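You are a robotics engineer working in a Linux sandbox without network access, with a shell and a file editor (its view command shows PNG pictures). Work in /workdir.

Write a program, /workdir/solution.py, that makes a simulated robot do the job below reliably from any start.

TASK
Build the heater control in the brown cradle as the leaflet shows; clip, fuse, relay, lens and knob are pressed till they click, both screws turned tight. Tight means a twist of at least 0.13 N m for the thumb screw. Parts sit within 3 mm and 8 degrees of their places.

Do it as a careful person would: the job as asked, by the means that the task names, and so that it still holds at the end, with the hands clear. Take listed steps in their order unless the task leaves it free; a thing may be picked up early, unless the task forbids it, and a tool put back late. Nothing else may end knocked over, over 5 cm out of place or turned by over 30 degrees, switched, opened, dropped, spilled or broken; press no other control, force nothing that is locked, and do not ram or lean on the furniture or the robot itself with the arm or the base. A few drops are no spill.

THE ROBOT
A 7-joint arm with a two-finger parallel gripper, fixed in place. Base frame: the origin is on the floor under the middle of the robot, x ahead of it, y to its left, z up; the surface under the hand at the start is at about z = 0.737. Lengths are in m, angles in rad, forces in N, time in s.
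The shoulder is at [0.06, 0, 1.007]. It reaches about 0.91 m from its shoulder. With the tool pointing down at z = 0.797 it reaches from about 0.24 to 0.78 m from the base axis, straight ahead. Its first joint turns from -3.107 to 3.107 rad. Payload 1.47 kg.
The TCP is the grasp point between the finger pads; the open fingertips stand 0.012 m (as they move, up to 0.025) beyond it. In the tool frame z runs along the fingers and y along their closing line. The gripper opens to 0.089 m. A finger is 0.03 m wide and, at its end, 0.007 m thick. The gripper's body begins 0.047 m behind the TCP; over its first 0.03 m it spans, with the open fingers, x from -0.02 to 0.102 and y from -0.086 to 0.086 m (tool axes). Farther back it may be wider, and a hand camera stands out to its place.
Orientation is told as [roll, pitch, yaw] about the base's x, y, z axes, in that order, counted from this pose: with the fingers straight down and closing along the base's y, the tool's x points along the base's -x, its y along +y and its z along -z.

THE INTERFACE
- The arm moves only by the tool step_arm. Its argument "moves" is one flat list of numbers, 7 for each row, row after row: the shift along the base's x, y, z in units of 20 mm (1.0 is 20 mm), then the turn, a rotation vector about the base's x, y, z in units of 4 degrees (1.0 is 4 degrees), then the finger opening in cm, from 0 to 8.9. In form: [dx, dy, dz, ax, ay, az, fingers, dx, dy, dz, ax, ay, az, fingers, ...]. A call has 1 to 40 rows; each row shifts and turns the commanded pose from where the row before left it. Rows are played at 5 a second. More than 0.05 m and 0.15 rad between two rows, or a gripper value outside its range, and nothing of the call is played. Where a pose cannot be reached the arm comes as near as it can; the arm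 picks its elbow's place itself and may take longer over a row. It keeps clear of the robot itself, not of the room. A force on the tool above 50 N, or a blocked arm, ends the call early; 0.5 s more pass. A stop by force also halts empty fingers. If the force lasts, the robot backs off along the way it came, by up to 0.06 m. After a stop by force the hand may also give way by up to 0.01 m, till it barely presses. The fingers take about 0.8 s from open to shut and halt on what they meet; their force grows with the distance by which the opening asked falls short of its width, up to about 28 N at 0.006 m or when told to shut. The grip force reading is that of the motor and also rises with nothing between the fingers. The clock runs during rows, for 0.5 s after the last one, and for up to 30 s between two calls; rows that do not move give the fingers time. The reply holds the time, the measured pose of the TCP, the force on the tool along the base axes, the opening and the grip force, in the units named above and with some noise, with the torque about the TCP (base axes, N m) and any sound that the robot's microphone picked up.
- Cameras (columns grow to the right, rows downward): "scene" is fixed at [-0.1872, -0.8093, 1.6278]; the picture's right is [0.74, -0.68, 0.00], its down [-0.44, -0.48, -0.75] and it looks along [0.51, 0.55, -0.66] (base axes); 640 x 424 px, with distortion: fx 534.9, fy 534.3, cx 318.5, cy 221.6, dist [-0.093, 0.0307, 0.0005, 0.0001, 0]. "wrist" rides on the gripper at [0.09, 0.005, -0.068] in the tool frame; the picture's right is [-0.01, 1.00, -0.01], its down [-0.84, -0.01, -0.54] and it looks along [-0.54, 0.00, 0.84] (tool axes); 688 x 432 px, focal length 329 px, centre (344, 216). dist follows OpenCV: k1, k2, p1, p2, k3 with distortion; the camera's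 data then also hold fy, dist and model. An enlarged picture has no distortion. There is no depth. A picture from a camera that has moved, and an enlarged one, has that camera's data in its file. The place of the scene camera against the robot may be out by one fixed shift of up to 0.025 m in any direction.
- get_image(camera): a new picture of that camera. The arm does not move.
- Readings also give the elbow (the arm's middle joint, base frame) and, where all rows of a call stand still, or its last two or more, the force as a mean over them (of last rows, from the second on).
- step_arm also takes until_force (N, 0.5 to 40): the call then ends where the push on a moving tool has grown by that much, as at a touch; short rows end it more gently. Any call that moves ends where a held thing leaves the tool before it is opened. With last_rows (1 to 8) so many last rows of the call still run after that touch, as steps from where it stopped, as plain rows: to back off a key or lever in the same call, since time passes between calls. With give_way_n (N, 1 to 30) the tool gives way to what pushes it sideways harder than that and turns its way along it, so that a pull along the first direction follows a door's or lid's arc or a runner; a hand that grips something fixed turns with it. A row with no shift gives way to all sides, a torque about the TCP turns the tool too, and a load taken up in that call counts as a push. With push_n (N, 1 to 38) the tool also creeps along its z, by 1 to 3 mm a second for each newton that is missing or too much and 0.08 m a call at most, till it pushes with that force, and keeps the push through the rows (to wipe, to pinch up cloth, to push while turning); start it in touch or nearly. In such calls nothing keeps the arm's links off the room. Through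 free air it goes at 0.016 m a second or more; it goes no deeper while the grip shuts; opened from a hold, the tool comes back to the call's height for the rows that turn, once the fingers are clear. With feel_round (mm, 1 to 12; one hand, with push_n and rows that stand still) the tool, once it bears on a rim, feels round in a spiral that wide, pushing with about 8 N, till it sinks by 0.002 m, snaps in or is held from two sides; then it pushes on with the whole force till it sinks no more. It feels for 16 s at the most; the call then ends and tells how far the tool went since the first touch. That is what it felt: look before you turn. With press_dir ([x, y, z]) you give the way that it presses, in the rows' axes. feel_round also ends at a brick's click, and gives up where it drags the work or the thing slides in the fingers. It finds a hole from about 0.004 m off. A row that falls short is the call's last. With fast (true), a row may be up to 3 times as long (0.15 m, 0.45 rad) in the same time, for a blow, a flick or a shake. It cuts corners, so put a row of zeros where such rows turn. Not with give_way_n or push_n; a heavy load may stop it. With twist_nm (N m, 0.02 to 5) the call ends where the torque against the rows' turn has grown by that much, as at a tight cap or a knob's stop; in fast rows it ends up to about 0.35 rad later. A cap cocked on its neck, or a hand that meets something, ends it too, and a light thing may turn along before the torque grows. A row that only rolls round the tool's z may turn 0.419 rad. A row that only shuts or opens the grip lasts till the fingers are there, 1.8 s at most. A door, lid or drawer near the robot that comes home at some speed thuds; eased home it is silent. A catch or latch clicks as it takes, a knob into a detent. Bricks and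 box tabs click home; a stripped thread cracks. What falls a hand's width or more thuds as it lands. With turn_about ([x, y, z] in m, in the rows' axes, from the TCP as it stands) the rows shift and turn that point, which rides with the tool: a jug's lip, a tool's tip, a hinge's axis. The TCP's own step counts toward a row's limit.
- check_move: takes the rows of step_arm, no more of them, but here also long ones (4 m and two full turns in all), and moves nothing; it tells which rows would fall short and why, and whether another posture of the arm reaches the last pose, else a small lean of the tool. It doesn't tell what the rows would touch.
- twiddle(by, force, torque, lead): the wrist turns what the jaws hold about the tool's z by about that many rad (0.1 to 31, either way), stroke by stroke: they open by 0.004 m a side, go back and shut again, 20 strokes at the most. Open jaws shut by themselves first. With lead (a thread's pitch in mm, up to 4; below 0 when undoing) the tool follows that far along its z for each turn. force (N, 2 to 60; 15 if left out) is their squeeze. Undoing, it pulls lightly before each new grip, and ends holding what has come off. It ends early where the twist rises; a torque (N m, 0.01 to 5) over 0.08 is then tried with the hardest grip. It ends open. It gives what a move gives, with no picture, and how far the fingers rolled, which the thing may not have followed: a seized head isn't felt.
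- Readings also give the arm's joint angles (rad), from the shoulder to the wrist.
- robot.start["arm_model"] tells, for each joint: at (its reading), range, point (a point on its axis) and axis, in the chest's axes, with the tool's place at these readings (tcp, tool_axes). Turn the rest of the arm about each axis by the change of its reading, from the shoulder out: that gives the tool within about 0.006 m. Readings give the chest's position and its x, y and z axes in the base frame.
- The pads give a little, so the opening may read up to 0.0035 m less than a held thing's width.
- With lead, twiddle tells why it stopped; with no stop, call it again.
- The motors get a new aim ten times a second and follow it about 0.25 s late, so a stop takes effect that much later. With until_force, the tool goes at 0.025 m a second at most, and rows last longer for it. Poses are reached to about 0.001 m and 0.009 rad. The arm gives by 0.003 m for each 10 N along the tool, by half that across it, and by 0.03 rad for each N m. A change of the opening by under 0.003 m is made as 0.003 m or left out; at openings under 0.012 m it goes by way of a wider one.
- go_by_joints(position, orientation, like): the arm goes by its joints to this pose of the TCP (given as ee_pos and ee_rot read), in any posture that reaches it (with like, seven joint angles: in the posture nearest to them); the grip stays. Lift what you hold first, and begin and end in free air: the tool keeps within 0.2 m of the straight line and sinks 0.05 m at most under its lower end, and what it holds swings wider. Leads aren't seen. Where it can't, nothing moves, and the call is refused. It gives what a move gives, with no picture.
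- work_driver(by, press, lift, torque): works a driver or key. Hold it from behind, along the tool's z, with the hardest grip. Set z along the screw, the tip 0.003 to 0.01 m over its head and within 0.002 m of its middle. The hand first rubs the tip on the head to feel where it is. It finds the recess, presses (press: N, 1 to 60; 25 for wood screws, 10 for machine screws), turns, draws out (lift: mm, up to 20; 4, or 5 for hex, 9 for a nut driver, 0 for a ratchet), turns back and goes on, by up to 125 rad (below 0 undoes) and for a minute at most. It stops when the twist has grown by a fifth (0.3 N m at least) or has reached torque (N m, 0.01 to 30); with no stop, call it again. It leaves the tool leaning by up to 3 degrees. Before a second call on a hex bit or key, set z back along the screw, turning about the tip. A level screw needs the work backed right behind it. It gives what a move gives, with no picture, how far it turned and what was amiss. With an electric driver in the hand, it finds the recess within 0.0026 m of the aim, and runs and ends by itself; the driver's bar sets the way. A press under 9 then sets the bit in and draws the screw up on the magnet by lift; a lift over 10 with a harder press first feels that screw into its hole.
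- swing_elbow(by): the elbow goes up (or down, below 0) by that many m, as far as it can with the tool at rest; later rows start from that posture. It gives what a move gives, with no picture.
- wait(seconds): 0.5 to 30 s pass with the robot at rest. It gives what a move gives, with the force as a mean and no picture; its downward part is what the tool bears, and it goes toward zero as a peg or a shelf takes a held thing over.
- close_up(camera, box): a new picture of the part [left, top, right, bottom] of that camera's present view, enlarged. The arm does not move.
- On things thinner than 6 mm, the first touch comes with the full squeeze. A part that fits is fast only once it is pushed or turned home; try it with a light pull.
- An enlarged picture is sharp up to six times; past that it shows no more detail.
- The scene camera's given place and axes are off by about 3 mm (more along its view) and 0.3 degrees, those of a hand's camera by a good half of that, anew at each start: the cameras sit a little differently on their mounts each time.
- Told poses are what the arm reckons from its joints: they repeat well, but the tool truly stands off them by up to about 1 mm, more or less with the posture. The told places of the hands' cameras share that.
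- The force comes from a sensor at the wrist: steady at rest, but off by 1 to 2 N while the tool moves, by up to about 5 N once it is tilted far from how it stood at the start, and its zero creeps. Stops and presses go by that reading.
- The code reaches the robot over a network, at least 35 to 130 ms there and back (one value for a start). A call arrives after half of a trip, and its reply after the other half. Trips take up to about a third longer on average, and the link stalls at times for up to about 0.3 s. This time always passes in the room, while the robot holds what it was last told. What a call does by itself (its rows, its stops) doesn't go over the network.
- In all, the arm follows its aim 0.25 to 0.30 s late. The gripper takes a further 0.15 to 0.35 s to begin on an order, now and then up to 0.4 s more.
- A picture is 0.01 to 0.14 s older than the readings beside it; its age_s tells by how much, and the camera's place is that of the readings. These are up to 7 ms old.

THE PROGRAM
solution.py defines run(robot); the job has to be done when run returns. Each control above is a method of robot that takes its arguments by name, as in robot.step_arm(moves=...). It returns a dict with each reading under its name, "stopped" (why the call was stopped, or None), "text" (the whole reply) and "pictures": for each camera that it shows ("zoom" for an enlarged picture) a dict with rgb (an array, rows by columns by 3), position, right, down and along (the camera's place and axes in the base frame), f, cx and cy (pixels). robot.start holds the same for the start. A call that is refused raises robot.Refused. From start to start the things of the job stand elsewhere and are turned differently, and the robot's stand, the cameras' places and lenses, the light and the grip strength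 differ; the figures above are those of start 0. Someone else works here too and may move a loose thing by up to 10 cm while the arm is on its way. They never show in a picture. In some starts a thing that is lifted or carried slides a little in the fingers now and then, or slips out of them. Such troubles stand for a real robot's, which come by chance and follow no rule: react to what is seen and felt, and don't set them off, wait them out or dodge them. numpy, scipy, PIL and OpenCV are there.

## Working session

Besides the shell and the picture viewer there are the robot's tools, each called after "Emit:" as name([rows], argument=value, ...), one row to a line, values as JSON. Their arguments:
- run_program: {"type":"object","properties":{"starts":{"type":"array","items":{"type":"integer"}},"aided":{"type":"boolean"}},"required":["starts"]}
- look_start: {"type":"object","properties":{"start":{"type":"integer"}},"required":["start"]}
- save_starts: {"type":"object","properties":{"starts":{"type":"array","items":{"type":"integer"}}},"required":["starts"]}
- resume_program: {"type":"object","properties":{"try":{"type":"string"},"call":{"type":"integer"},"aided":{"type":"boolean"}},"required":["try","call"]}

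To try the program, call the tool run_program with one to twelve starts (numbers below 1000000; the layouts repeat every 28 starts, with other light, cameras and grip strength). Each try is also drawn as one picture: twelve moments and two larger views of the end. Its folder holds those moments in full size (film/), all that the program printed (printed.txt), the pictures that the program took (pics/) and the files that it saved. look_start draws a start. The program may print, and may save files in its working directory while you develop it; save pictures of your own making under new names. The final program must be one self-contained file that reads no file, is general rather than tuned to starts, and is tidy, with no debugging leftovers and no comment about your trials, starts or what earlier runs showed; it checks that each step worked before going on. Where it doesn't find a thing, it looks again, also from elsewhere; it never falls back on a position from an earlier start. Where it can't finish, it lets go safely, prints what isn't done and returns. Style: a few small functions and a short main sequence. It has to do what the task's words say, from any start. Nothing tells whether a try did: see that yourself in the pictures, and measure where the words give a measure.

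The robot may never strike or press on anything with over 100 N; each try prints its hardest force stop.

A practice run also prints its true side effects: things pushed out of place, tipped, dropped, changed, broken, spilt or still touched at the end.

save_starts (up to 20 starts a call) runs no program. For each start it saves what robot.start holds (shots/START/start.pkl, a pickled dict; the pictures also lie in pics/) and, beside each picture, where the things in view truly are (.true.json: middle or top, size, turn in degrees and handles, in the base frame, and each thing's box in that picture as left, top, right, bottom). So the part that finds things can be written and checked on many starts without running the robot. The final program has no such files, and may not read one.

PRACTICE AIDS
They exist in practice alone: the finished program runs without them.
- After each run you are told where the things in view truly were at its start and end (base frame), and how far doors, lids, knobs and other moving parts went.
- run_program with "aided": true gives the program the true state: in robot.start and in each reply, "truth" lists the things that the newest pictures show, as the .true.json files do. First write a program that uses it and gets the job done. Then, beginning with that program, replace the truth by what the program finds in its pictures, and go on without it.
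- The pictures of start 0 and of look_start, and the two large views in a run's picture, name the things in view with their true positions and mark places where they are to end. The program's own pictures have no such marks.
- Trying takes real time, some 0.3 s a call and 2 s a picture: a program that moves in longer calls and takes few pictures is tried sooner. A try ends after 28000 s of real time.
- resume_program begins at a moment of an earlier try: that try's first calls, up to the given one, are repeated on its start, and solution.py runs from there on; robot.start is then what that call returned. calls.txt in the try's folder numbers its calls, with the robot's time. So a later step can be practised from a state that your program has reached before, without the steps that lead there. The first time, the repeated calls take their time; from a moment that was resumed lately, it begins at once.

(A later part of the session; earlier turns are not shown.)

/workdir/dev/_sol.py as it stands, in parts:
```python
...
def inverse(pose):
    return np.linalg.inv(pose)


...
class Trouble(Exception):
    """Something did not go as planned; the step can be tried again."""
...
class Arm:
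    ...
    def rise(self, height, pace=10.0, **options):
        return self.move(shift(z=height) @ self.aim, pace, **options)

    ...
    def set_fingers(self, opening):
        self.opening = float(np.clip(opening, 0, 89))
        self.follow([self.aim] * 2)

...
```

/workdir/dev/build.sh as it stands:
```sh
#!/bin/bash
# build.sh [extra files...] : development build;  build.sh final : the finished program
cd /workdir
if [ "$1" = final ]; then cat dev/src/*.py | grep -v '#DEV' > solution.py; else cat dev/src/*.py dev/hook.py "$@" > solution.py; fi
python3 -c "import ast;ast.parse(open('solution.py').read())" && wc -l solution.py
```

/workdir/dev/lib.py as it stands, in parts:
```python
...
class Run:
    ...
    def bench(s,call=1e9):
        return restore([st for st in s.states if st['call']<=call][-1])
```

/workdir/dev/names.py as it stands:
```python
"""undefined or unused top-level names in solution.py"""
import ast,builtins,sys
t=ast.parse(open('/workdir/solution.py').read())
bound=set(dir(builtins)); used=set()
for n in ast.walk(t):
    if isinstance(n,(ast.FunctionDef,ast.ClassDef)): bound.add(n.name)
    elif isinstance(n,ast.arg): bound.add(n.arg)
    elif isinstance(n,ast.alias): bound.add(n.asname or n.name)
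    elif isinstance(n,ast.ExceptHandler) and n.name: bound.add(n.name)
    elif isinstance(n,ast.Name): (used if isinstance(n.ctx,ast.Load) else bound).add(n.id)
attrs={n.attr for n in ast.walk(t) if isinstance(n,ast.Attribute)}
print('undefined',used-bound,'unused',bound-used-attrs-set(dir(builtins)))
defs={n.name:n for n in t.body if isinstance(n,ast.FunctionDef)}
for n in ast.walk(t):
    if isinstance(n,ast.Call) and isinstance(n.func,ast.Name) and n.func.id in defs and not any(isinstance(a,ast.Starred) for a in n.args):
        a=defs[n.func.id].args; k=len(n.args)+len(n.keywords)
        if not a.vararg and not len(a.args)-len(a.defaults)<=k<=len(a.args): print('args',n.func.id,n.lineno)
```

Emit:
run_program(starts=[128,129,131,133,136,137,138,139,140,141], aided=false)

```text
start 128: the program ran to its end; ended at 1521 s after 811 calls; force stops 0; side effects: none; picture: runs/050_start128/film.png
truly, at the start (base frame, m): grey chassis middle [0.314, 0.749, 0.757], turned 120.0 degrees; ceramic terminal block middle [0.148, 0.571, 0.745], turned -26.0 degrees; brass terminal middle [0.521, 0.341, 0.755], turned 21.0 degrees; brass terminal middle [0.68, 0.398, 0.749], turned -10.0 degrees; brass terminal middle [0.685, 0.244, 0.749], turned -6.0 degrees; bimetal cut-out middle [0.328, 0.461, 0.748], turned -142.0 degrees; yellow capacitor middle [0.268, 0.413, 0.748], turned 141.0 degrees; cord grommet middle [0.537, 0.479, 0.748], turned 4.0 degrees; cord grommet middle [0.586, 0.304, 0.748], turned -43.0 degrees; neon lamp middle [0.426, 0.228, 0.751], turned -62.0 degrees; white cam spindle middle [0.404, 0.608, 0.765], turned -158.0 degrees; green reset plunger middle [0.579, 0.18, 0.768], turned -50.0 degrees; cream cover middle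 [0.822, 0.27, 0.752], turned -10.0 degrees; copper saddle clip middle [0.314, 0.581, 0.745], turned 67.0 degrees; red fuse carrier middle [0.348, 0.382, 0.744], turned 122.0 degrees; blue relay middle [0.223, 0.616, 0.748], turned 137.0 degrees
truly, at the end (base frame, m): grey chassis middle [0.463, 0.405, 0.763], turned -50.0 degrees; cord grommet middle [0.404, 0.475, 0.758], turned 131.0 degrees; cream cover middle [0.463, 0.404, 0.771], turned -50.0 degrees; thumb screw middle [0.495, 0.338, 0.787], turned -165.0 degrees; thumb screw middle [0.431, 0.471, 0.787], turned 83.0 degrees; amber lens middle [0.52, 0.359, 0.789], turned 54.0 degrees; dial knob middle [0.493, 0.369, 0.797], turned -51.0 degrees
block: the arm stopped on its way (stopped in row 1: the held thing left the tool; the commanded pose is now the measured one)
relay: the arm stopped on its way (stopped in row 15: the held thing left the tool; the commanded pose is now the measured one)
ALL DONE

start 129: the program ran to its end; ended at 1630 s after 841 calls; force stops 0; side effects: none; picture: runs/050_start129/film.png
truly, at the start (base frame, m): grey chassis middle [0.661, 0.298, 0.759], turned -123.0 degrees; ceramic terminal block middle [0.487, 0.187, 0.748], turned -30.0 degrees; brass terminal middle [0.387, -0.172, 0.752], turned -52.0 degrees; brass terminal middle [0.392, -0.439, 0.752], turned 58.0 degrees; brass terminal middle [0.41, -0.113, 0.752], turned -142.0 degrees; bimetal cut-out middle [0.365, 0.348, 0.75], turned 25.0 degrees; yellow capacitor middle [0.552, 0.135, 0.751], turned 79.0 degrees; cord grommet middle [0.294, 0.165, 0.75], turned 36.0 degrees; cord grommet middle [0.35, 0.399, 0.75], turned -72.0 degrees; neon lamp middle [0.404, -0.479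, 0.753], turned -127.0 degrees; white cam spindle middle [0.407, 0.192, 0.766], turned 118.0 degrees; green reset plunger middle [0.437, -0.293, 0.769], turned -87.0 degrees; cream cover middle [0.576, -0.257, 0.754], turned -43.0 degrees; copper saddle clip middle [0.376, -0.068, 0.747], turned -103.0 degrees; red fuse carrier middle [0.42, 0.239, 0.746], turned 99.0 degrees; blue relay middle [0.345, 0.141, 0.75], turned -155.0 degrees
truly, at the end (base frame, m): grey chassis middle [0.482, -0.041, 0.765], turned -87.0 degrees; cord grommet middle [0.486, -0.127, 0.76], turned -87.0 degrees; green reset plunger middle [0.463, 0.026, 0.771], turned -45.0 degrees; cream cover middle [0.482, -0.042, 0.772], turned -87.0 degrees; thumb screw middle [0.495, 0.027, 0.787], turned 155.0 degrees; thumb screw middle [0.468, -0.11, 0.787], turned -109.0 degrees; amber lens middle [0.499, -0.108, 0.789], turned 151.0 degrees; dial knob middle [0.484, -0.084, 0.797], turned -87.0 degrees; heater control leaflet middle [0.811, -0.056, 0.876], turned -83.0 degrees
relay: the arm stopped on its way (stopped in row 19: the held thing left the tool; the commanded pose is now the measured one)
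screw: the screw does not go in
ALL DONE

start 131: the program ran to its end; ended at 1545 s after 777 calls; force stops 0; side effects: none; picture: runs/050_start131/film.png
truly, at the start (base frame, m): grey chassis middle [0.564, 0.072, 0.765], turned -75.0 degrees; ceramic terminal block middle [0.33, 0.167, 0.753], turned -51.0 degrees; brass terminal middle [0.308, -0.387, 0.757], turned 67.0 degrees; brass terminal middle [0.362, -0.27, 0.757], turned -120.0 degrees; brass terminal middle [0.357, -0.166, 0.757], turned -30.0 degrees; bimetal cut-out middle [0.358, 0.115, 0.755], turned -125.0 degrees; yellow capacitor middle [0.439, 0.178, 0.756], turned 36.0 degrees; cord grommet middle [0.361, -0.071, 0.755], turned 103.0 degrees; cord grommet middle [0.326, 0.074, 0.755], turned 73.0 degrees; neon lamp middle [0.475, -0.196, 0.765], turned 74.0 degrees; white cam spindle middle [0.663, 0.226, 0.773], turned 180.0 degrees; green reset plunger middle [0.384, -0.382, 0.776], turned -94.0 degrees; cream cover middle [0.483, -0.416, 0.76], turned -72.0 degrees; copper saddle clip middle [0.268, -0.306, 0.752], turned 49.0 degrees; red fuse carrier middle [0.357, 0.342, 0.751], turned -70.0 degrees; blue relay middle [0.411, 0.278, 0.755], turned -15.0 degrees
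truly, at the end (base frame, m): grey chassis middle [0.458, -0.14, 0.771], turned -94.0 degrees; green reset plunger middle [0.447, -0.066, 0.778], turned -73.0 degrees; cream cover middle [0.458, -0.141, 0.779], turned -94.0 degrees; thumb screw middle [0.482, -0.068, 0.795], turned 129.0 degrees; thumb screw middle [0.434, -0.212, 0.795], turned 135.0 degrees; amber lens middle [0.468, -0.214, 0.797], turned -170.0 degrees; dial knob middle [0.455, -0.187, 0.806], turned -95.0 degrees; heater control leaflet middle [0.768, -0.23, 0.885], turned -96.0 degrees
ALL DONE

start 133: the program ran to its end; ended at 1833 s after 926 calls; force stops 0; side effects: none; picture: runs/050_start133/film.png
truly, at the start (base frame, m): grey chassis middle [0.547, 0.236, 0.758], turned -37.0 degrees; ceramic terminal block middle [0.245, 0.617, 0.746], turned 27.0 degrees; brass terminal middle [0.647, 0.322, 0.75], turned 25.0 degrees; brass terminal middle [0.571, 0.384, 0.75], turned 26.0 degrees; brass terminal middle [0.267, 0.459, 0.756], turned 124.0 degrees; bimetal cut-out middle [0.084, 0.556, 0.748], turned 31.0 degrees; yellow capacitor middle [0.195, 0.285, 0.749], turned 160.0 degrees; cord grommet middle [0.14, 0.349, 0.748], turned -155.0 degrees; cord grommet middle [0.071, 0.443, 0.748], turned 26.0 degrees; neon lamp middle [0.255, 0.516, 0.764], turned -177.0 degrees; white cam spindle middle [0.027, 0.779, 0.766], turned 66.0 degrees; green reset plunger middle [0.44, 0.235, 0.769], turned -40.0 degrees; cream cover middle [0.231, 0.794, 0.753], turned 44.0 degrees; copper saddle clip middle [-0.065, 0.699, 0.745], turned -48.0 degrees; red fuse carrier middle [0.225, 0.355, 0.744], turned 77.0 degrees; blue relay middle [0.164, 0.573, 0.748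], turned 46.0 degrees
truly, at the end (base frame, m): grey chassis middle [0.288, 0.436, 0.764], turned -40.0 degrees; cord grommet middle [0.215, 0.497, 0.759], turned 140.0 degrees; cream cover middle [0.288, 0.435, 0.773], turned -40.0 degrees; thumb screw middle [0.333, 0.373, 0.789], turned 80.0 degrees; thumb screw middle [0.242, 0.498, 0.789], turned -72.0 degrees; amber lens middle [0.354, 0.4, 0.791], turned 36.0 degrees; dial knob middle [0.324, 0.405, 0.8], turned -40.0 degrees; heater control leaflet middle [0.452, 0.642, 0.867], turned -34.0 degrees
terminal: the arm stopped on its way (stopped in row 8: the held thing left the tool; the commanded pose is now the measured one)
cover: the arm stopped: stopped in row 8: the held thing left the tool; the commanded pose is now the measured one
ALL DONE

start 136: the program ran to its end; ended at 1471 s after 790 calls; force stops 0; side effects: none; picture: runs/050_start136/film.png
truly, at the start (base frame, m): grey chassis middle [0.628, 0.206, 0.765], turned 79.0 degrees; ceramic terminal block middle [0.234, 0.648, 0.754], turned 62.0 degrees; brass terminal middle [0.631, 0.348, 0.758], turned 130.0 degrees; brass terminal middle [0.504, 0.402, 0.758], turned 38.0 degrees; brass terminal middle [0.692, 0.097, 0.758], turned -125.0 degrees; bimetal cut-out middle [0.463, 0.508, 0.756], turned 72.0 degrees; yellow capacitor middle [0.475, 0.409, 0.757], turned 96.0 degrees; cord grommet middle [0.19, 0.337, 0.756], turned -125.0 degrees; cord grommet middle [0.417, 0.248, 0.756], turned 108.0 degrees; neon lamp middle [0.553, -0.064, 0.76], turned -111.0 degrees; white cam spindle middle [0.329, 0.725, 0.773], turned 103.0 degrees; green reset plunger middle [0.555, 0.122, 0.776], turned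 -48.0 degrees; cream cover middle [0.142, 0.462, 0.761], turned -43.0 degrees; red fuse carrier middle [0.425, 0.577, 0.753], turned 160.0 degrees; blue relay middle [0.276, 0.309, 0.756], turned -57.0 degrees; thumb screw middle [0.796, 0.229, 0.756], turned 26.0 degrees
truly, at the end (base frame, m): grey chassis middle [0.43, 0.345, 0.771], turned -48.0 degrees; cord grommet middle [0.489, 0.28, 0.766], turned -48.0 degrees; green reset plunger middle [0.372, 0.385, 0.777], turned 16.0 degrees; cream cover middle [0.43, 0.345, 0.779], turned -47.0 degrees; thumb screw middle [0.464, 0.282, 0.794], turned 46.0 degrees; thumb screw middle [0.396, 0.407, 0.794], turned 35.0 degrees; amber lens middle [0.487, 0.304, 0.796], turned 133.0 degrees; dial knob middle [0.46, 0.312, 0.804], turned -48.0 degrees
grommet: the grommet is not where it was
ALL DONE

start 137: the program ran to its end; ended at 1527 s after 749 calls; force stops 0; side effects: none; picture: runs/050_start137/film.png
truly, at the start (base frame, m): grey chassis middle [0.108, 0.73, 0.751], turned 99.0 degrees; ceramic terminal block middle [-0.15, 0.598, 0.739], turned 158.0 degrees; brass terminal middle [0.332, 0.193, 0.743], turned -33.0 degrees; brass terminal middle [0.562, 0.111, 0.743], turned -164.0 degrees; brass terminal middle [0.213, 0.334, 0.743], turned 24.0 degrees; bimetal cut-out middle [0.157, 0.49, 0.742], turned -125.0 degrees; yellow capacitor middle [0.011, 0.662, 0.742], turned 180.0 degrees; cord grommet middle [0.055, 0.456, 0.742], turned -109.0 degrees; cord grommet middle [0.232, 0.562, 0.742], turned -38.0 degrees; neon lamp middle [0.528, 0.08, 0.745], turned -23.0 degrees; white cam spindle middle [-0.1, 0.58, 0.759], turned -94.0 degrees; green reset plunger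 middle [0.477, 0.232, 0.762], turned -40.0 degrees; cream cover middle [0.611, 0.303, 0.746], turned 6.0 degrees; copper saddle clip middle [0.47, 0.511, 0.739], turned 4.0 degrees; red fuse carrier middle [-0.001, 0.562, 0.738], turned 122.0 degrees; blue relay middle [0.321, 0.546, 0.742], turned -63.0 degrees
truly, at the end (base frame, m): grey chassis middle [0.322, 0.432, 0.757], turned -39.0 degrees; cord grommet middle [0.393, 0.374, 0.752], turned -39.0 degrees; green reset plunger middle [0.255, 0.466, 0.764], turned -18.0 degrees; cream cover middle [0.322, 0.433, 0.765], turned -39.0 degrees; thumb screw middle [0.277, 0.492, 0.781], turned -73.0 degrees; thumb screw middle [0.367, 0.372, 0.781], turned -90.0 degrees; amber lens middle [0.387, 0.399, 0.783], turned 46.0 degrees; dial knob middle [0.358, 0.403, 0.791], turned -39.0 degrees
ALL DONE

start 138: the program ran to its end; ended at 1478 s after 786 calls; force stops 0; side effects: none; picture: runs/050_start138/film.png
truly, at the start (base frame, m): grey chassis middle [0.592, 0.469, 0.765], turned 138.0 degrees; ceramic terminal block middle [0.477, 0.561, 0.753], turned -178.0 degrees; brass terminal middle [0.636, 0.325, 0.757], turned 161.0 degrees; brass terminal middle [0.471, 0.313, 0.757], turned -87.0 degrees; brass terminal middle [0.451, 0.345, 0.757], turned 63.0 degrees; bimetal cut-out middle [0.313, 0.572, 0.756], turned -63.0 degrees; yellow capacitor middle [0.196, 0.484, 0.756], turned -136.0 degrees; cord grommet middle [0.175, 0.622, 0.756], turned -31.0 degrees; cord grommet middle [0.148, 0.472, 0.756], turned -81.0 degrees; white cam spindle middle [0.291, 0.481, 0.773], turned 5.0 degrees; green reset plunger middle [0.619, 0.229, 0.775], turned -39.0 degrees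; cream cover middle [0.326, 0.751, 0.76], turned -88.0 degrees; copper saddle clip middle [0.408, 0.617, 0.753], turned -44.0 degrees; red fuse carrier middle [0.111, 0.541, 0.752], turned -19.0 degrees; blue relay middle [0.334, 0.335, 0.756], turned 77.0 degrees; thumb screw middle [0.428, 0.283, 0.756], turned 42.0 degrees
truly, at the end (base frame, m): grey chassis middle [0.462, 0.428, 0.771], turned -39.0 degrees; cord grommet middle [0.531, 0.372, 0.766], turned -39.0 degrees; green reset plunger middle [0.397, 0.46, 0.777], turned 3.0 degrees; cream cover middle [0.462, 0.428, 0.779], turned -39.0 degrees; thumb screw middle [0.418, 0.486, 0.794], turned 103.0 degrees; thumb screw middle [0.506, 0.371, 0.794], turned 88.0 degrees; amber lens middle [0.525, 0.396, 0.796], turned -56.0 degrees; dial knob middle [0.497, 0.4, 0.804], turned -39.0 degrees
ALL DONE

start 139: the program ran to its end; ended at 1670 s after 856 calls; force stops 0; side effects: none; picture: runs/050_start139/film.png
truly, at the start (base frame, m): grey chassis middle [0.598, -0.364, 0.767], turned 135.0 degrees; ceramic terminal block middle [0.673, 0.272, 0.755], turned 15.0 degrees; brass terminal middle [0.358, -0.141, 0.759], turned 19.0 degrees; brass terminal middle [0.312, 0.176, 0.759], turned -32.0 degrees; brass terminal middle [0.536, -0.187, 0.759], turned 123.0 degrees; bimetal cut-out middle [0.271, 0.371, 0.758], turned 13.0 degrees; yellow capacitor middle [0.595, 0.296, 0.758], turned 135.0 degrees; cord grommet middle [0.554, 0.057, 0.758], turned -83.0 degrees; cord grommet middle [0.357, 0.051, 0.758], turned 120.0 degrees; neon lamp middle [0.391, -0.091, 0.761], turned 56.0 degrees; white cam spindle middle [0.386, 0.253, 0.775], turned 39.0 degrees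; green reset plunger middle [0.419, -0.281, 0.778], turned -87.0 degrees; cream cover middle [0.517, 0.199, 0.762], turned -101.0 degrees; copper saddle clip middle [0.293, -0.025, 0.755], turned 88.0 degrees; red fuse carrier middle [0.307, 0.039, 0.754], turned -129.0 degrees; blue relay middle [0.323, 0.354, 0.758], turned 3.0 degrees
truly, at the end (base frame, m): grey chassis middle [0.462, -0.031, 0.773], turned -87.0 degrees; cream cover middle [0.462, -0.031, 0.781], turned -87.0 degrees; thumb screw middle [0.447, -0.103, 0.797], turned 60.0 degrees; thumb screw middle [0.476, 0.042, 0.797], turned 137.0 degrees; amber lens middle [0.481, -0.1, 0.799], turned -134.0 degrees; dial knob middle [0.464, -0.077, 0.807], turned -86.0 degrees; heater control leaflet middle [0.752, 0.018, 0.876], turned -67.0 degrees
chassis: the arm stopped on its way (stopped in row 6: the held thing left the tool; the commanded pose is now the measured one)
screw: the jaws missed the screw
screw: the arm stopped: stopped in row 4: the held thing left the tool; the commanded pose is now the measured one
ALL DONE

start 140: the program ran to its end; ended at 1548 s after 803 calls; force stops 0; side effects: none; picture: runs/050_start140/film.png
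truly, at the start (base frame, m): grey chassis middle [0.594, 0.216, 0.755], turned 2.0 degrees; ceramic terminal block middle [0.528, 0.296, 0.743], turned 50.0 degrees; brass terminal middle [0.305, -0.435, 0.748], turned -151.0 degrees; brass terminal middle [0.354, 0.001, 0.748], turned 111.0 degrees; brass terminal middle [0.509, -0.196, 0.741], turned 174.0 degrees; bimetal cut-out middle [0.416, 0.068, 0.746], turned -142.0 degrees; yellow capacitor middle [0.404, 0.164, 0.746], turned -98.0 degrees; cord grommet middle [0.426, 0.311, 0.746], turned -35.0 degrees; cord grommet middle [0.643, 0.006, 0.746], turned 21.0 degrees; neon lamp middle [0.259, -0.347, 0.75], turned -47.0 degrees; white cam spindle middle [0.367, 0.075, 0.763], turned -58.0 degrees; green reset plunger middle [0.395, -0.341, 0.766], turned -94.0 degrees; cream cover middle [0.6, -0.199, 0.751], turned 90.0 degrees; copper saddle clip middle [0.331, -0.146, 0.743], turned 158.0 degrees; red fuse carrier middle [0.31, 0.038, 0.742], turned -134.0 degrees; blue relay middle [0.581, 0.011, 0.746], turned -11.0 degrees
truly, at the end (base frame, m): grey chassis middle [0.467, -0.097, 0.761], turned -94.0 degrees; cord grommet middle [0.461, -0.19, 0.756], turned -94.0 degrees; green reset plunger middle [0.455, -0.024, 0.768], turned -53.0 degrees; cream cover middle [0.467, -0.098, 0.77], turned -94.0 degrees; thumb screw middle [0.444, -0.169, 0.785], turned -22.0 degrees; thumb screw middle [0.49, -0.026, 0.785], turned -158.0 degrees; amber lens middle [0.478, -0.17, 0.788], turned 126.0 degrees; dial knob middle [0.464, -0.144, 0.796], turned -95.0 degrees; heater control leaflet middle [0.785, -0.126, 0.876], turned -89.0 degrees
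ALL DONE

start 141: the program ran to its end; ended at 1684 s after 817 calls; force stops 0; side effects: none; picture: runs/050_start141/film.png
truly, at the start (base frame, m): grey chassis middle [0.819, 0.216, 0.764], turned -165.0 degrees; ceramic terminal block middle [0.13, 0.414, 0.751], turned 168.0 degrees; brass terminal middle [0.69, -0.033, 0.755], turned 91.0 degrees; brass terminal middle [0.335, 0.136, 0.755], turned -34.0 degrees; brass terminal middle [0.371, 0.102, 0.755], turned -170.0 degrees; bimetal cut-out middle [0.459, 0.412, 0.754], turned 20.0 degrees; yellow capacitor middle [0.377, 0.65, 0.754], turned -158.0 degrees; cord grommet middle [0.163, 0.363, 0.754], turned 26.0 degrees; cord grommet middle [0.337, 0.167, 0.754], turned -44.0 degrees; neon lamp middle [0.482, 0.462, 0.758], turned -57.0 degrees; white cam spindle middle [0.202, 0.316, 0.772], turned -125.0 degrees; green reset plunger middle [0.563, 0.094, 0.775], turned -47.0 degrees; cream cover middle [0.285, 0.522, 0.759], turned 116.0 degrees; copper saddle clip middle [0.427, 0.504, 0.751], turned 149.0 degrees; red fuse carrier middle [0.113, 0.515, 0.75], turned -11.0 degrees; blue relay middle [0.261, 0.4, 0.754], turned 25.0 degrees
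truly, at the end (base frame, m): grey chassis middle [0.436, 0.312, 0.77], turned -47.0 degrees; cream cover middle [0.436, 0.312, 0.779], turned -47.0 degrees; thumb screw middle [0.475, 0.242, 0.796], turned 35.0 degrees; thumb screw middle [0.397, 0.382, 0.796], turned -158.0 degrees; amber lens middle [0.499, 0.267, 0.798], turned 30.0 degrees; dial knob middle [0.469, 0.276, 0.807], turned -47.0 degrees
grommet: the arm stopped on its way (stopped in row 10: the held thing left the tool; the commanded pose is now the measured one)
screw: the arm stopped on its way (stopped in row 9: the held thing left the tool; the commanded pose is now the measured one)
screw: the screw is not where it was
knob: the arm stopped on its way (stopped in row 7: the held thing left the tool; the commanded pose is now the measured one)
ALL DONE
```

```bash
cd /workdir/dev; ./sm '050*' | cut -c1-900; n=$(grep -n "does not go in" ../runs/050_start129/log.txt | cut -d: -f1); sed -n "$((n-75)),$((n+45))p" ../runs/050_start129/log.txt | grep -Ev "SAVE|identify|settle" | sed -E 's/^\[([0-9]+) t[0-9]+ c[0-9]+ r[0-9]+\]/\1/; s/ +/ /g; s/\[ /[/g; s/ \]/]/g; s/([ \[-])0\./\1./g' | cut -c1-160
```

```text
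050_start128 t1516 c107 r1602 rack 66 0.79 [268.84 -80.06 -0.02] [ 0. -0.01 -0.05]|chas p D (0.4)|bloc <142 arm stopped on its way (stopped in r> (0.9)|term (-0.3)|term (-1.1)|term x5(-1.4)|cut- (3.0) P3(-0.5)|clip p (-0.1) P27(-0.6)|capa (-0.1)|rela p <362 arm stopped on its way (stopped in r> seat[0.5, -0.0, 14.8, 0.3] seat[-1.2, 1.4, 14.8, 0.7] (1.1) P29(-0.6)|fuse p (1.3) P13(-0.4)|grom (2.5) P18(-0.6)|grom (3.3) P21(-0.5)|plun (-0.3)|spin (0.0)|lamp (-0.1)|cove (0.8)|scre r (4.0)|scre r (4.5)|lens (-0.1) P25(-0.7)|knob (0.8) P24(-0.8) seat[0.6, -0.2, 0.1, 1.6]
050_start129 t1630 c90 r1697 rack 57 0.84 [287.08 -85.13 -0.05] [ 0. -0.01 -0.02]|chas (-0.2)|bloc (1.1) P-1(0.1)|term (-0.3)|term x5(-0.0)|term (-0.0)|cut- (0.8)|clip p p (2.3) P18(-0.3)|capa (-0.3)|rela <323 arm stopped on its way (stopped in r> p (1.3) P27(-0.2)|fuse p (3.5) P6(-0.0)|grom (2.4) P13(-0.2)|grom (2.7) P18(-0.2)|plun (-0.3)|spin (-0.4)|lamp (0.2)|cove (-0.0)|scre r (4.4)|scre <711 screw does not go in> x27r p r (4.7)|lens (0.3) P23(0.1)|knob (1.4) P24(-0.4) seat[0.2, 0.3, 0.1, 0.9]
050_start131 t1542 c107 r1635 rack 60 0.79 [263.66 -78.23 -0.03] [ 0.01 0. -0.01]|chas p (0.0)|bloc (0.5)|term (-0.3)|term (-0.0)|term p (-0.1)|cut- x5(0.2) seat[-1.7, -0.8, 0.1, 0.5]|clip p (1.2) P25(-0.2)|capa x2(-0.0)|rela p x2(1.4) P30(0.1)|fuse p (-0.7) P9(-0.1)|grom (0.7)|grom (2.9) P18(0.1)|plun (-0.1)|spin (0.0)|lamp (-0.1)|cove (-0.1)|scre r (5.3)|scre p r (5.3)|lens (0.7) P22(0.3)|knob (1.4) P28(-0.4) seat[0.5, -0.4, 0.2, 1.2]
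050_start133 t1829 c152 r1873 rack 62 0.81 [259.38 -76.56 -0.02] [ 0. -0.01 0.01]|chas p p (-0.0)|bloc (1.1) P1(0.0)|term (-0.2)|term <228 arm stopped on its way (stopped in r> (0.2)|term p p (-0.1)|cut- (0.2)|clip p (1.3) P29(-0.4)|capa (-0.4)|rela p (1.3) P22(-0.0)|fuse p p (1.0) P9(0.2)|grom (2.6) P23(-0.2)|grom (2.8) P23(-0.2)|plun (-0.2)|spin p (-0.0)|lamp (-0.2)|cove <661 arm stopped: stopped in row 8: the h> p (0.0)|scre p r (5.0)|scre r (5.2)|lens p p (0.0) P18(0.3)|knob (1.3) P15(-0.1) seat[-0.3, 0.3, 0.1, 0.5]
050_start136 t1468 c124 r1599 rack 55 0.81 [281.16 -83.32 -0.04] [ 0.01 -0.02 -0.03]|chas (-0.1)|bloc (0.5)|term (0.1)|term (-0.3)|term (0.0)|cut- x3(-0.6)|clip p (1.2) P27(-0.2)|capa (-0.2)|rela p (1.2) P28(-0.1)|fuse p (1.0) P11(-0.1)|grom <413 grommet is not where it was> (2.8) P19(-0.2)|grom (3.6) P11(-0.1)|plun (-1.2)|spin p (-0.1)|lamp (-0.3)|cove (0.1)|scre r (6.6) seat[-0.2, -1.9, 0.1, 0.3]|scre p r (3.8)|lens (0.3) P26(-0.0)|knob (1.1) P21(-0.4) seat[0.4, 0.1, 0.1, 0.6]
050_start137 t1524 c93 r1641 rack 63 0.8 [267.68 -79.12 -0.06] [ 0.01 -0. -0.02]|chas (0.4)|bloc (0.8)|term (0.1)|term (-0.1)|term (0.5)|cut- x3(-0.3)|clip p (1.7) P19(-0.2)|capa (0.4)|rela p x2(1.2) P25(-0.1)|fuse p (1.0) P8(0.1)|grom (2.8) P8(0.1)|grom (2.6) P20(-0.3)|plun (-0.2)|spin (0.0)|lamp (-0.1)|cove (0.1)|scre p r (4.5)|scre r (4.5)|lens (0.5) P22(0.3)|knob (1.6) P20(-0.0) seat[0.6, 0.0, -0.0, 10.1]
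050_start138 t1475 c88 r1580 rack 62 0.8 [276.21 -81.77 -0.03] [ 0.01 0. -0.04]|chas (0.5)|bloc (0.8)|term (-0.2)|term (0.0)|term (-0.2)|cut- x2(3.6) P0(-0.0)|clip p x2(1.3) P20(-0.2)|capa (-0.1)|rela p (0.8) P25(-0.0)|fuse p (1.0) P7(0.2)|grom (2.2) P14(-0.1)|grom (2.9) P20(0.0)|plun (-0.1)|spin (-0.3)|lamp p (0.0)|cove (-0.2)|scre p r (4.2)|scre r (4.2)|lens p (0.1) P11(0.2)|knob (1.2) P28(-0.4) seat[0.0, 0.4, 0.1, 1.4]
050_start139 t1670 c127 r1777 rack 60 0.8 [270.52 -79.86 -0.03] [ 0. -0.02 -0.02]|chas p p <124 arm stopped on its way (stopped in r> p (-0.9)|bloc (0.6)|term (0.1)|term (0.1)|term (-0.1)|cut- x7(-0.1)|clip p (1.3) P20(-0.1)|capa x5(0.0)|rela p (2.8) P31(-0.2)|fuse p (1.0) P7(-0.1)|grom (3.0) P15(-0.1)|grom (2.8) P16(-0.2)|plun x2(0.1)|spin x2(-0.3)|lamp (-0.0)|cove (-0.5)|scre <617 jaws missed the screw> p r <673 arm stopped: stopped in row 4: the h> (4.9)|scre r (5.3)|lens (0.8) P13(0.4)|knob (1.2) P27(-0.2) seat[0.7, -0.4, 0.1, 0.6]
050_start140 t1544 c103 r1591 rack 56 0.8 [266.32 -78.97 -0.04] [ 0.01 -0. -0.05]|chas (0.3)|bloc x2(3.0) P1(-0.2)|term (-0.6)|term (-0.1)|term p p (0.1)|cut- x2(-0.1)|clip p (1.5) P18(0.0)|capa (-0.3)|rela p p (1.3) P31(-0.1)|fuse p (1.4) P11(0.2)|grom (2.8) P16(0.0)|grom (2.7) P17(0.1)|plun (-0.3)|spin (-0.2)|lamp (-0.5)|cove (0.3)|scre p r (4.0)|scre r (4.4)|lens (0.4) P19(0.4)|knob (1.5) P23(-0.1) seat[-0.2, -0.2, 0.1, 1.6]
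050_start141 t1680 c98 r1746 rack 55 0.82 [251.14 -74.22 -0.04] [-0. -0.01 0. ]|chas (0.0)|bloc (1.1) P1(0.2)|term (0.1)|term (0.1)|term (-0.1)|cut- (0.1)|clip p p (0.4) P17(-0.2)|capa x2(0.0)|rela p x3(1.2) P27(-0.4)|fuse p (1.9)|grom <407 arm stopped on its way (stopped in r> x2(3.5) P15(-0.1)|grom (2.6) P16(-0.1)|plun (-0.1)|spin (-0.4)|lamp (0.4)|cove (-0.5)|scre <574 arm stopped on its way (stopped in r> p p <593 screw is not where it was> r (5.8)|scre r (6.0)|lens (0.6) P18(0.3)|knob <777 arm stopped on its way (stopped in r> (1.5) P17(-0.0) seat[-0.4, 0.2, 0.2, 0.5]
584 host rack 584 .79 [-.14 .08 .03] [.02 -.03 .19]
589 down 0 [.03 .25 -1.73] [-.4 .4 -.6]
594 untwist [-.82 . . 1.7 . 1.4 -1.87] [-.78 -.16 -.03 1.8 -. 1.49 -1.87]
596 grip screw merit .75 w 16.9 mid [-. . 28.3] | f/l [-89. .] lift .0 gap 8 tw -136 | f/l [-27. .] lift .0 gap 8 tw -149
598 take screw 598 .87 foot 6.5 [. -. 1.] [.08 .33 .]
601 shut 16.8 16.92 [.25 -.07 .16] [. .5 -.5]
602 hold screw 602 .77 [-.43 .22 -.] [-. .03 -.] 16.8
605 hold screw 605 .65 [. .08 .68] [.02 -.21 -.] 16.5
607 top [-8.11 1.67 10.61] [-.6 .3 1.7]
609 hold screw 609 .63 [. -.02 .25] [.01 -.08 -.] 16.5
610 host cover 610 .9 [-.33 .74 -.06] [.04 -.06 .17]
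612 down 0 [.02 .45 4.38] [-1. .4 .2]
614 twiddle [494.8 28.4 819.] [-.2 .2 -.6] 25.1 : 3.997 strokes: 2 None
620 twiddle [496. 26.3 815.7] [-.1 .4 -.4] 25.7 : 12.008 strokes: 5 None
624 twiddle [494.9 26.1 816.1] [-.3 .3 -.8] 25.7 : 12.008 strokes: 5 None
627 twiddle [495.6 28. 815.9] [-.1 .5 -1.1] 25.1 : 12.008 strokes: 5 None
631 twiddle [495.8 27.3 817.1] [-.2 .5 -.9] 25.1 : .349 strokes: 2 stopped: the twist at the wrist rose to the torque asked for the twist at the wrist rose to t
634 there screw 634 .82 .98
634 seat screw [-.64 -.18 .09] .32
639 aside screw merit .27 w 16.9 mid [-7.9 -. 23.7] | f/l [-8. -15.] lift 3.5 gap 8 tw 127 | f/l [40. 75.] lift .0 gap 5 tw 144
642 take screw 642 .85 foot .0 [1. -. .] [-.03 .32 .]
645 shut 16.8 16.92 [.72 .04 -.29] [. .8 -.8]
646 hold screw 646 .73 [-.26 .49 -.] [. .07 .01] 16.8
650 hold screw 650 .73 [-. .08 5.58] [. -1.93 .01] 16.8
651 host rack 651 .77 [-.06 -.25 .03] [-. -.03 .09]
653 down 0 [-.09 -.06 5.74] [-.2 . -.1]
655 down 1 [-.26 -.47 5.79] [-.4 .2 -.8]
657 down 2 [.94 .11 5.8] [-.4 .7 -.8]
659 down 3 [-.44 .39 5.9] [-1. -.3 .3]
661 down 4 [. -.99 5.88] [.4 .2 -.5]
663 down 5 [.62 .38 5.82] [-.5 .8 -1.]
665 hold screw 665 .32 [-. .04 2.25] [. -2.48 -.] 16.5
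666 host rack 666 .81 [.04 -.28 -.01] [.03 .02 .05]
668 down 0 [-.24 -.02 3.85] [-.1 .3 -.3]
670 down 6 [-1.21 .12 3.92] [.3 .1 -.5]
672 down 7 [.89 -.81 3.81] [.1 1. -.7]
674 down 8 [-.02 .54 3.62] [-1.4 -.4 -.8]
676 down 9 [-.64 -.04 3.85] [.7 . .]
678 down 10 [.89 .3 4.05] [. 1. -.7]
680 down 11 [-.76 .16 4.01] [-.3 -.3 .4]
682 down 12 [.66 -1.51 3.81] [1.1 .2 -.4]
684 hold screw 684 .44 [-. -.15 1.4] [-.02 3.6 -.] 16.5
685 host rack 685 .82 [-.05 -.22 -.] [.03 .01 .08]
687 down 0 [.47 -.09 2.24] [-.2 .4 -.7]
689 down 1 [.18 .13 2.34] [-.1 .5 -.6]
691 down 2 [.39 .22 2.24] [.2 .3 -.7]
693 down 3 [-.6 .02 2.23] [-.1 -.4 .2]
695 down 4 [.05 -.76 2.14] [.5 .4 -.6]
697 down 5 [1. .22 2.09] [-.1 .7 -.8]
699 down 6 [-.7 -.12 2.33] [.4 -.1 .1]
701 down 7 [1.12 -.88 2.24] [.5 .9 -.5]
703 down 8 [-.34 1.3 2.15] [-.6 .2 .2]
705 down 9 [-.76 -.16 2.49] [1.2 -.2 .1]
707 down 10 [.77 .21 2.17] [-.2 1.3 -.8]
709 down 11 [-.88 .47 2.19] [-.8 -1.8 .1]
711 down 12 [.56 -1.2 2.14] [1.1 .7 -.2]
711 TROUBLE the screw does not go in
713 put [.68 -1.47 -1.03] [.2 .5 .]
717 aside screw merit .41 w 16.9 mid [-7.9 . 23.7] | f/l [60. -15.] lift 3.5 gap 8 tw 67 | f/l [40. 75.] lift .0 gap 5 tw 144
719 take screw 719 .81 foot -.0 [1. . .] [-.36 -.17 -.]
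722 shut 16.5 16.92 [-.45 -.23 -.19] [-.1 .6 -.7]
723 hold screw 723 .69 [-.27 .38 -.] [.01 .06 .03] 16.5
726 hold screw 726 .72 [. .01 .07] [-. -.72 .] 16.5
727 host rack 727 .86 [.02 -.06 .02] [.02 -.02 .15]
729 down 0 [.19 -.15 -2.47] [-.1 .6 -1.1]
733 grip screw merit .75 w 16.9 mid [. . 28.3] | f/l [-5. -.] lift .0 gap 8 tw 140 | f/l [33. -.] lift .0 gap 8 tw 132
735 take screw 735 .86 foot 6.5 [. . 1.] [-.15 -.16 .]
738 shut 16.8 16.92 [-.57 -.52 -.03] [. .8 -.6]
739 hold screw 739 .73 [-.01 -.12 .] [-. -.02 .] 16.8
742 hold screw 742 .72 [. .25 .08] [-.02 -.32 -.] 16.8
744 top [6.52 -1.62 10.71] [-.7 .7 1.8]
746 hold screw 746 .64 [-. .1 -.12] [-.02 -.41 .] 16.8
747 host cover 747 .92 [-.11 .48 .09] [-.03 -.07 -.]
752 down 0 [-.35 .32 4.72] [-.4 .7 .2]
754 twiddle [468.4 -109.7 818.8] [-.3 .9 -.6] 25.7 : 3.997 strokes: 3 None
761 twiddle [467.6 -110. 816.] [.2 .8 -.6] 25.7 : 12.008 strokes: 5 None
764 twiddle [467.7 -109.4 815.9] [-.2 .8 -.8] 25.7 : 12.008 strokes: 5 None
767 twiddle [467.9 -110.9 816.6] [-.1 .7 -.9] 25.7 : 12.008 strokes: 5 None
770 twiddle [468.6 -110. 817.4] [.2 .6 -1.1] 25.1 : .454 strokes: 2 stopped: the twist at the wrist rose to the torque asked for the twist at the wrist rose to 
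773 there screw 773 .85 .99
773 seat screw [-.61 .36 .1] .17
777 grip lens merit .27 w 12.2 mid [-.1 . 24.1] | f/l [-125. -5.] lift .0 gap 8 tw -57 | f/l [-207. -5.] lift 1.0 gap 8 tw 12
779 take lens 779 .75 foot .0 [-. -. 1.] [-.1 -.36 .]
782 shut 11.9 12.22 [. -.47 .55] [-.1 .6 -.9]
783 hold lens 783 .67 [.23 .11 -.] [. -.02 -.] 11.9
```

```bash
cd /workdir/dev; cat > y.py <<'EOF'
PATIENCE=100
_insert = insert
DONE = []
def insert(bench, goal, hosts, proud, force):
    seen = _insert(bench, goal, hosts, proud, force)
    if hosts != ("rack",) and not any(s is bench.seat for s in DONE):
        DONE.append(bench.seat)
        arm, thing, low = bench.arm, bench.held, bench.arm.pose
        arm.set_fingers(bench.grip.goal.opening)
        arm.rise(40, 6)
        arm.set_fingers(0)
        bench.in_hand = inverse(arm.pose) @ low @ bench.in_hand
        raise Trouble("TEST")
    return seen
EOF
./build.sh dev/y.py; python3 names.py
```

```text
2259 solution.py
undefined set() unused {'sys', 'pose_key', 'os', '__init__', '_', 'run'}
```

Emit:
run_program(starts=[142,143,144,145], aided=false)

```text
start 142: the program ran to its end; ended at 1888 s after 951 calls; force stops 0; side effects: none; picture: runs/051_start142/film.png
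truly, at the start (base frame, m): grey chassis middle [0.368, 0.628, 0.755], turned -106.0 degrees; ceramic terminal block middle [0.204, 0.682, 0.743], turned -72.0 degrees; brass terminal middle [0.669, 0.247, 0.747], turned -142.0 degrees; brass terminal middle [0.453, 0.076, 0.747], turned 77.0 degrees; brass terminal middle [0.332, 0.25, 0.747], turned -109.0 degrees; bimetal cut-out middle [0.235, 0.568, 0.745], turned -31.0 degrees; yellow capacitor middle [0.132, 0.626, 0.746], turned 75.0 degrees; cord grommet middle [0.35, 0.313, 0.745], turned -80.0 degrees; cord grommet middle [0.267, 0.458, 0.745], turned 179.0 degrees; neon lamp middle [0.424, 0.161, 0.749], turned 96.0 degrees; white cam spindle middle [0.245, 0.36, 0.763], turned -28.0 degrees; green reset plunger middle [0.598, 0.125, 0.766], turned -52.0 degrees; cream cover middle [0.838, 0.189, 0.75], turned -77.0 degrees; copper saddle clip middle [0.472, 0.487, 0.742], turned -86.0 degrees; red fuse carrier middle [0.455, 0.534, 0.741], turned -32.0 degrees; blue relay middle [0.315, 0.434, 0.745], turned 59.0 degrees
truly, at the end (base frame, m): grey chassis middle [0.489, 0.353, 0.761], turned -52.0 degrees; cord grommet middle [0.547, 0.279, 0.756], turned -52.0 degrees; green reset plunger middle [0.431, 0.401, 0.768], turned 23.0 degrees; cream cover middle [0.489, 0.353, 0.769], turned -52.0 degrees; thumb screw middle [0.52, 0.284, 0.785], turned 98.0 degrees; thumb screw middle [0.458, 0.422, 0.785], turned 143.0 degrees; amber lens middle [0.546, 0.306, 0.788], turned -68.0 degrees; dial knob middle [0.518, 0.316, 0.796], turned -52.0 degrees
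chassis: TEST
block: TEST
terminal: TEST
terminal: TEST
terminal: TEST
cut-out: TEST
clip: TEST
capacitor: TEST
relay: TEST
fuse: TEST
grommet: TEST
grommet: TEST
plunger: TEST
spindle: TEST
lamp: TEST
cover: TEST
screw: TEST
screw: TEST
lens: TEST
knob: TEST
ALL DONE

start 143: the program ran to its end; ended at 2073 s after 1071 calls; force stops 0; side effects: none; picture: runs/051_start143/film.png
truly, at the start (base frame, m): grey chassis middle [0.803, 0.348, 0.759], turned 29.0 degrees; ceramic terminal block middle [0.079, 0.496, 0.747], turned 14.0 degrees; brass terminal middle [0.339, 0.501, 0.757], turned 79.0 degrees; brass terminal middle [0.608, 0.071, 0.751], turned -114.0 degrees; brass terminal middle [0.41, 0.219, 0.751], turned -138.0 degrees; bimetal cut-out middle [0.241, 0.587, 0.75], turned 62.0 degrees; yellow capacitor middle [0.443, 0.386, 0.756], turned -57.0 degrees; cord grommet middle [0.254, 0.434, 0.75], turned -137.0 degrees; cord grommet middle [0.154, 0.472, 0.75], turned 122.0 degrees; neon lamp middle [0.665, 0.226, 0.753], turned 26.0 degrees; white cam spindle middle [0.204, 0.391, 0.767], turned 175.0 degrees; green reset plunger middle [0.549, 0.235, 0.77], turned -39.0 degrees; cream cover middle [0.214, 0.772, 0.754], turned -82.0 degrees; copper saddle clip middle [0.288, 0.578, 0.747], turned -92.0 degrees; red fuse carrier middle [0.21, 0.535, 0.746], turned -145.0 degrees; blue relay middle [0.329, 0.344, 0.75], turned 70.0 degrees
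truly, at the end (base frame, m): grey chassis middle [0.393, 0.435, 0.765], turned -39.0 degrees; cord grommet middle [0.463, 0.378, 0.76], turned -39.0 degrees; green reset plunger middle [0.328, 0.467, 0.772], turned -36.0 degrees; cream cover middle [0.394, 0.435, 0.773], turned -39.0 degrees; thumb screw middle [0.437, 0.376, 0.788], turned 133.0 degrees; thumb screw middle [0.35, 0.493, 0.788], turned -114.0 degrees; amber lens middle [0.457, 0.402, 0.791], turned 137.0 degrees; dial knob middle [0.429, 0.406, 0.799], turned -39.0 degrees
chassis: TEST
block: TEST
terminal: TEST
terminal: TEST
terminal: TEST
cut-out: the cut-out has moved
cut-out: the cut-out is not where it was
cut-out: TEST
clip: TEST
capacitor: TEST
relay: TEST
fuse: TEST
grommet: TEST
grommet: TEST
plunger: TEST
spindle: TEST
lamp: TEST
cover: TEST
screw: the arm stopped on its way (stopped in row 21: the held thing left the tool; the commanded pose is now the measured one)
screw: the arm stopped on its way (stopped in row 18: the held thing left the tool; the commanded pose is now the measured one)
screw: the screw is not where it was
screw: TEST
screw: TEST
lens: TEST
knob: TEST
ALL DONE

start 144: the program ran to its end; ended at 1836 s after 912 calls; force stops 0; side effects: none; picture: runs/051_start144/film.png
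truly, at the start (base frame, m): grey chassis middle [0.274, 0.715, 0.761], turned 84.0 degrees; ceramic terminal block middle [0.153, 0.577, 0.749], turned 175.0 degrees; brass terminal middle [0.584, 0.459, 0.753], turned -74.0 degrees; brass terminal middle [0.365, 0.386, 0.753], turned 152.0 degrees; brass terminal middle [0.548, 0.532, 0.753], turned -72.0 degrees; bimetal cut-out middle [0.326, 0.464, 0.752], turned 25.0 degrees; yellow capacitor middle [0.092, 0.517, 0.752], turned 149.0 degrees; cord grommet middle [0.195, 0.622, 0.752], turned 0.0 degrees; cord grommet middle [0.006, 0.603, 0.752], turned -128.0 degrees; neon lamp middle [0.652, 0.125, 0.755], turned -107.0 degrees; white cam spindle middle [0.259, 0.411, 0.768], turned 160.0 degrees; green reset plunger middle [0.57, 0.267, 0.771], turned -41.0 degrees; cream cover middle [0.646, 0.34, 0.756], turned 98.0 degrees; copper saddle clip middle [0.201, 0.539, 0.749], turned 107.0 degrees; red fuse carrier middle [0.534, 0.489, 0.748], turned 127.0 degrees; blue relay middle [0.211, 0.473, 0.752], turned -122.0 degrees
truly, at the end (base frame, m): grey chassis middle [0.421, 0.473, 0.767], turned -41.0 degrees; cord grommet middle [0.487, 0.415, 0.761], turned -41.0 degrees; green reset plunger middle [0.359, 0.507, 0.773], turned -23.0 degrees; cream cover middle [0.421, 0.473, 0.774], turned -41.0 degrees; thumb screw middle [0.461, 0.415, 0.789], turned -175.0 degrees; thumb screw middle [0.38, 0.532, 0.789], turned -9.0 degrees; amber lens middle [0.481, 0.439, 0.791], turned -102.0 degrees; dial knob middle [0.454, 0.444, 0.799], turned -41.0 degrees
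chassis: TEST
block: TEST
terminal: TEST
terminal: TEST
terminal: TEST
cut-out: TEST
clip: TEST
capacitor: TEST
relay: TEST
fuse: TEST
grommet: TEST
grommet: TEST
plunger: TEST
spindle: TEST
lamp: TEST
cover: TEST
screw: TEST
screw: TEST
lens: TEST
knob: TEST
ALL DONE

start 145: the program ran to its end; ended at 1810 s after 870 calls; force stops 0; side effects: none; picture: runs/051_start145/film.png
truly, at the start (base frame, m): grey chassis middle [0.724, 0.323, 0.758], turned -110.0 degrees; ceramic terminal block middle [0.566, 0.283, 0.746], turned -95.0 degrees; brass terminal middle [0.355, -0.285, 0.75], turned -46.0 degrees; brass terminal middle [0.335, -0.031, 0.75], turned 71.0 degrees; brass terminal middle [0.557, -0.318, 0.75], turned 72.0 degrees; bimetal cut-out middle [0.608, 0.07, 0.748], turned -139.0 degrees; yellow capacitor middle [0.621, 0.184, 0.749], turned 179.0 degrees; cord grommet middle [0.457, -0.077, 0.748], turned -28.0 degrees; cord grommet middle [0.473, 0.059, 0.748], turned 86.0 degrees; neon lamp middle [0.711, -0.073, 0.752], turned 45.0 degrees; white cam spindle middle [0.442, 0.287, 0.767], turned 5.0 degrees; green reset plunger middle [0.484, -0.267, 0.77], turned -89.0 degrees; cream cover middle [0.698, -0.394, 0.753], turned 163.0 degrees; copper saddle clip middle [0.601, -0.016, 0.745], turned -78.0 degrees; red fuse carrier middle [0.403, 0.184, 0.744], turned 117.0 degrees; blue relay middle [0.411, 0.231, 0.748], turned -90.0 degrees
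truly, at the end (base frame, m): grey chassis middle [0.535, -0.021, 0.765], turned -89.0 degrees; green reset plunger middle [0.516, 0.056, 0.772], turned -46.0 degrees; cream cover middle [0.534, -0.021, 0.773], turned -89.0 degrees; thumb screw middle [0.552, 0.057, 0.79], turned 157.0 degrees; thumb screw middle [0.517, -0.098, 0.79], turned -76.0 degrees; amber lens middle [0.552, -0.097, 0.793], turned -21.0 degrees; dial knob middle [0.535, -0.07, 0.801], turned -88.0 degrees
chassis: TEST
block: TEST
terminal: TEST
terminal: TEST
terminal: TEST
cut-out: TEST
clip: TEST
capacitor: TEST
relay: TEST
fuse: the fuse has moved
fuse: the fuse is not where it was
fuse: TEST
grommet: TEST
grommet: TEST
plunger: TEST
spindle: TEST
lamp: TEST
cover: TEST
screw: TEST
screw: TEST
lens: TEST
knob: TEST
ALL DONE
```

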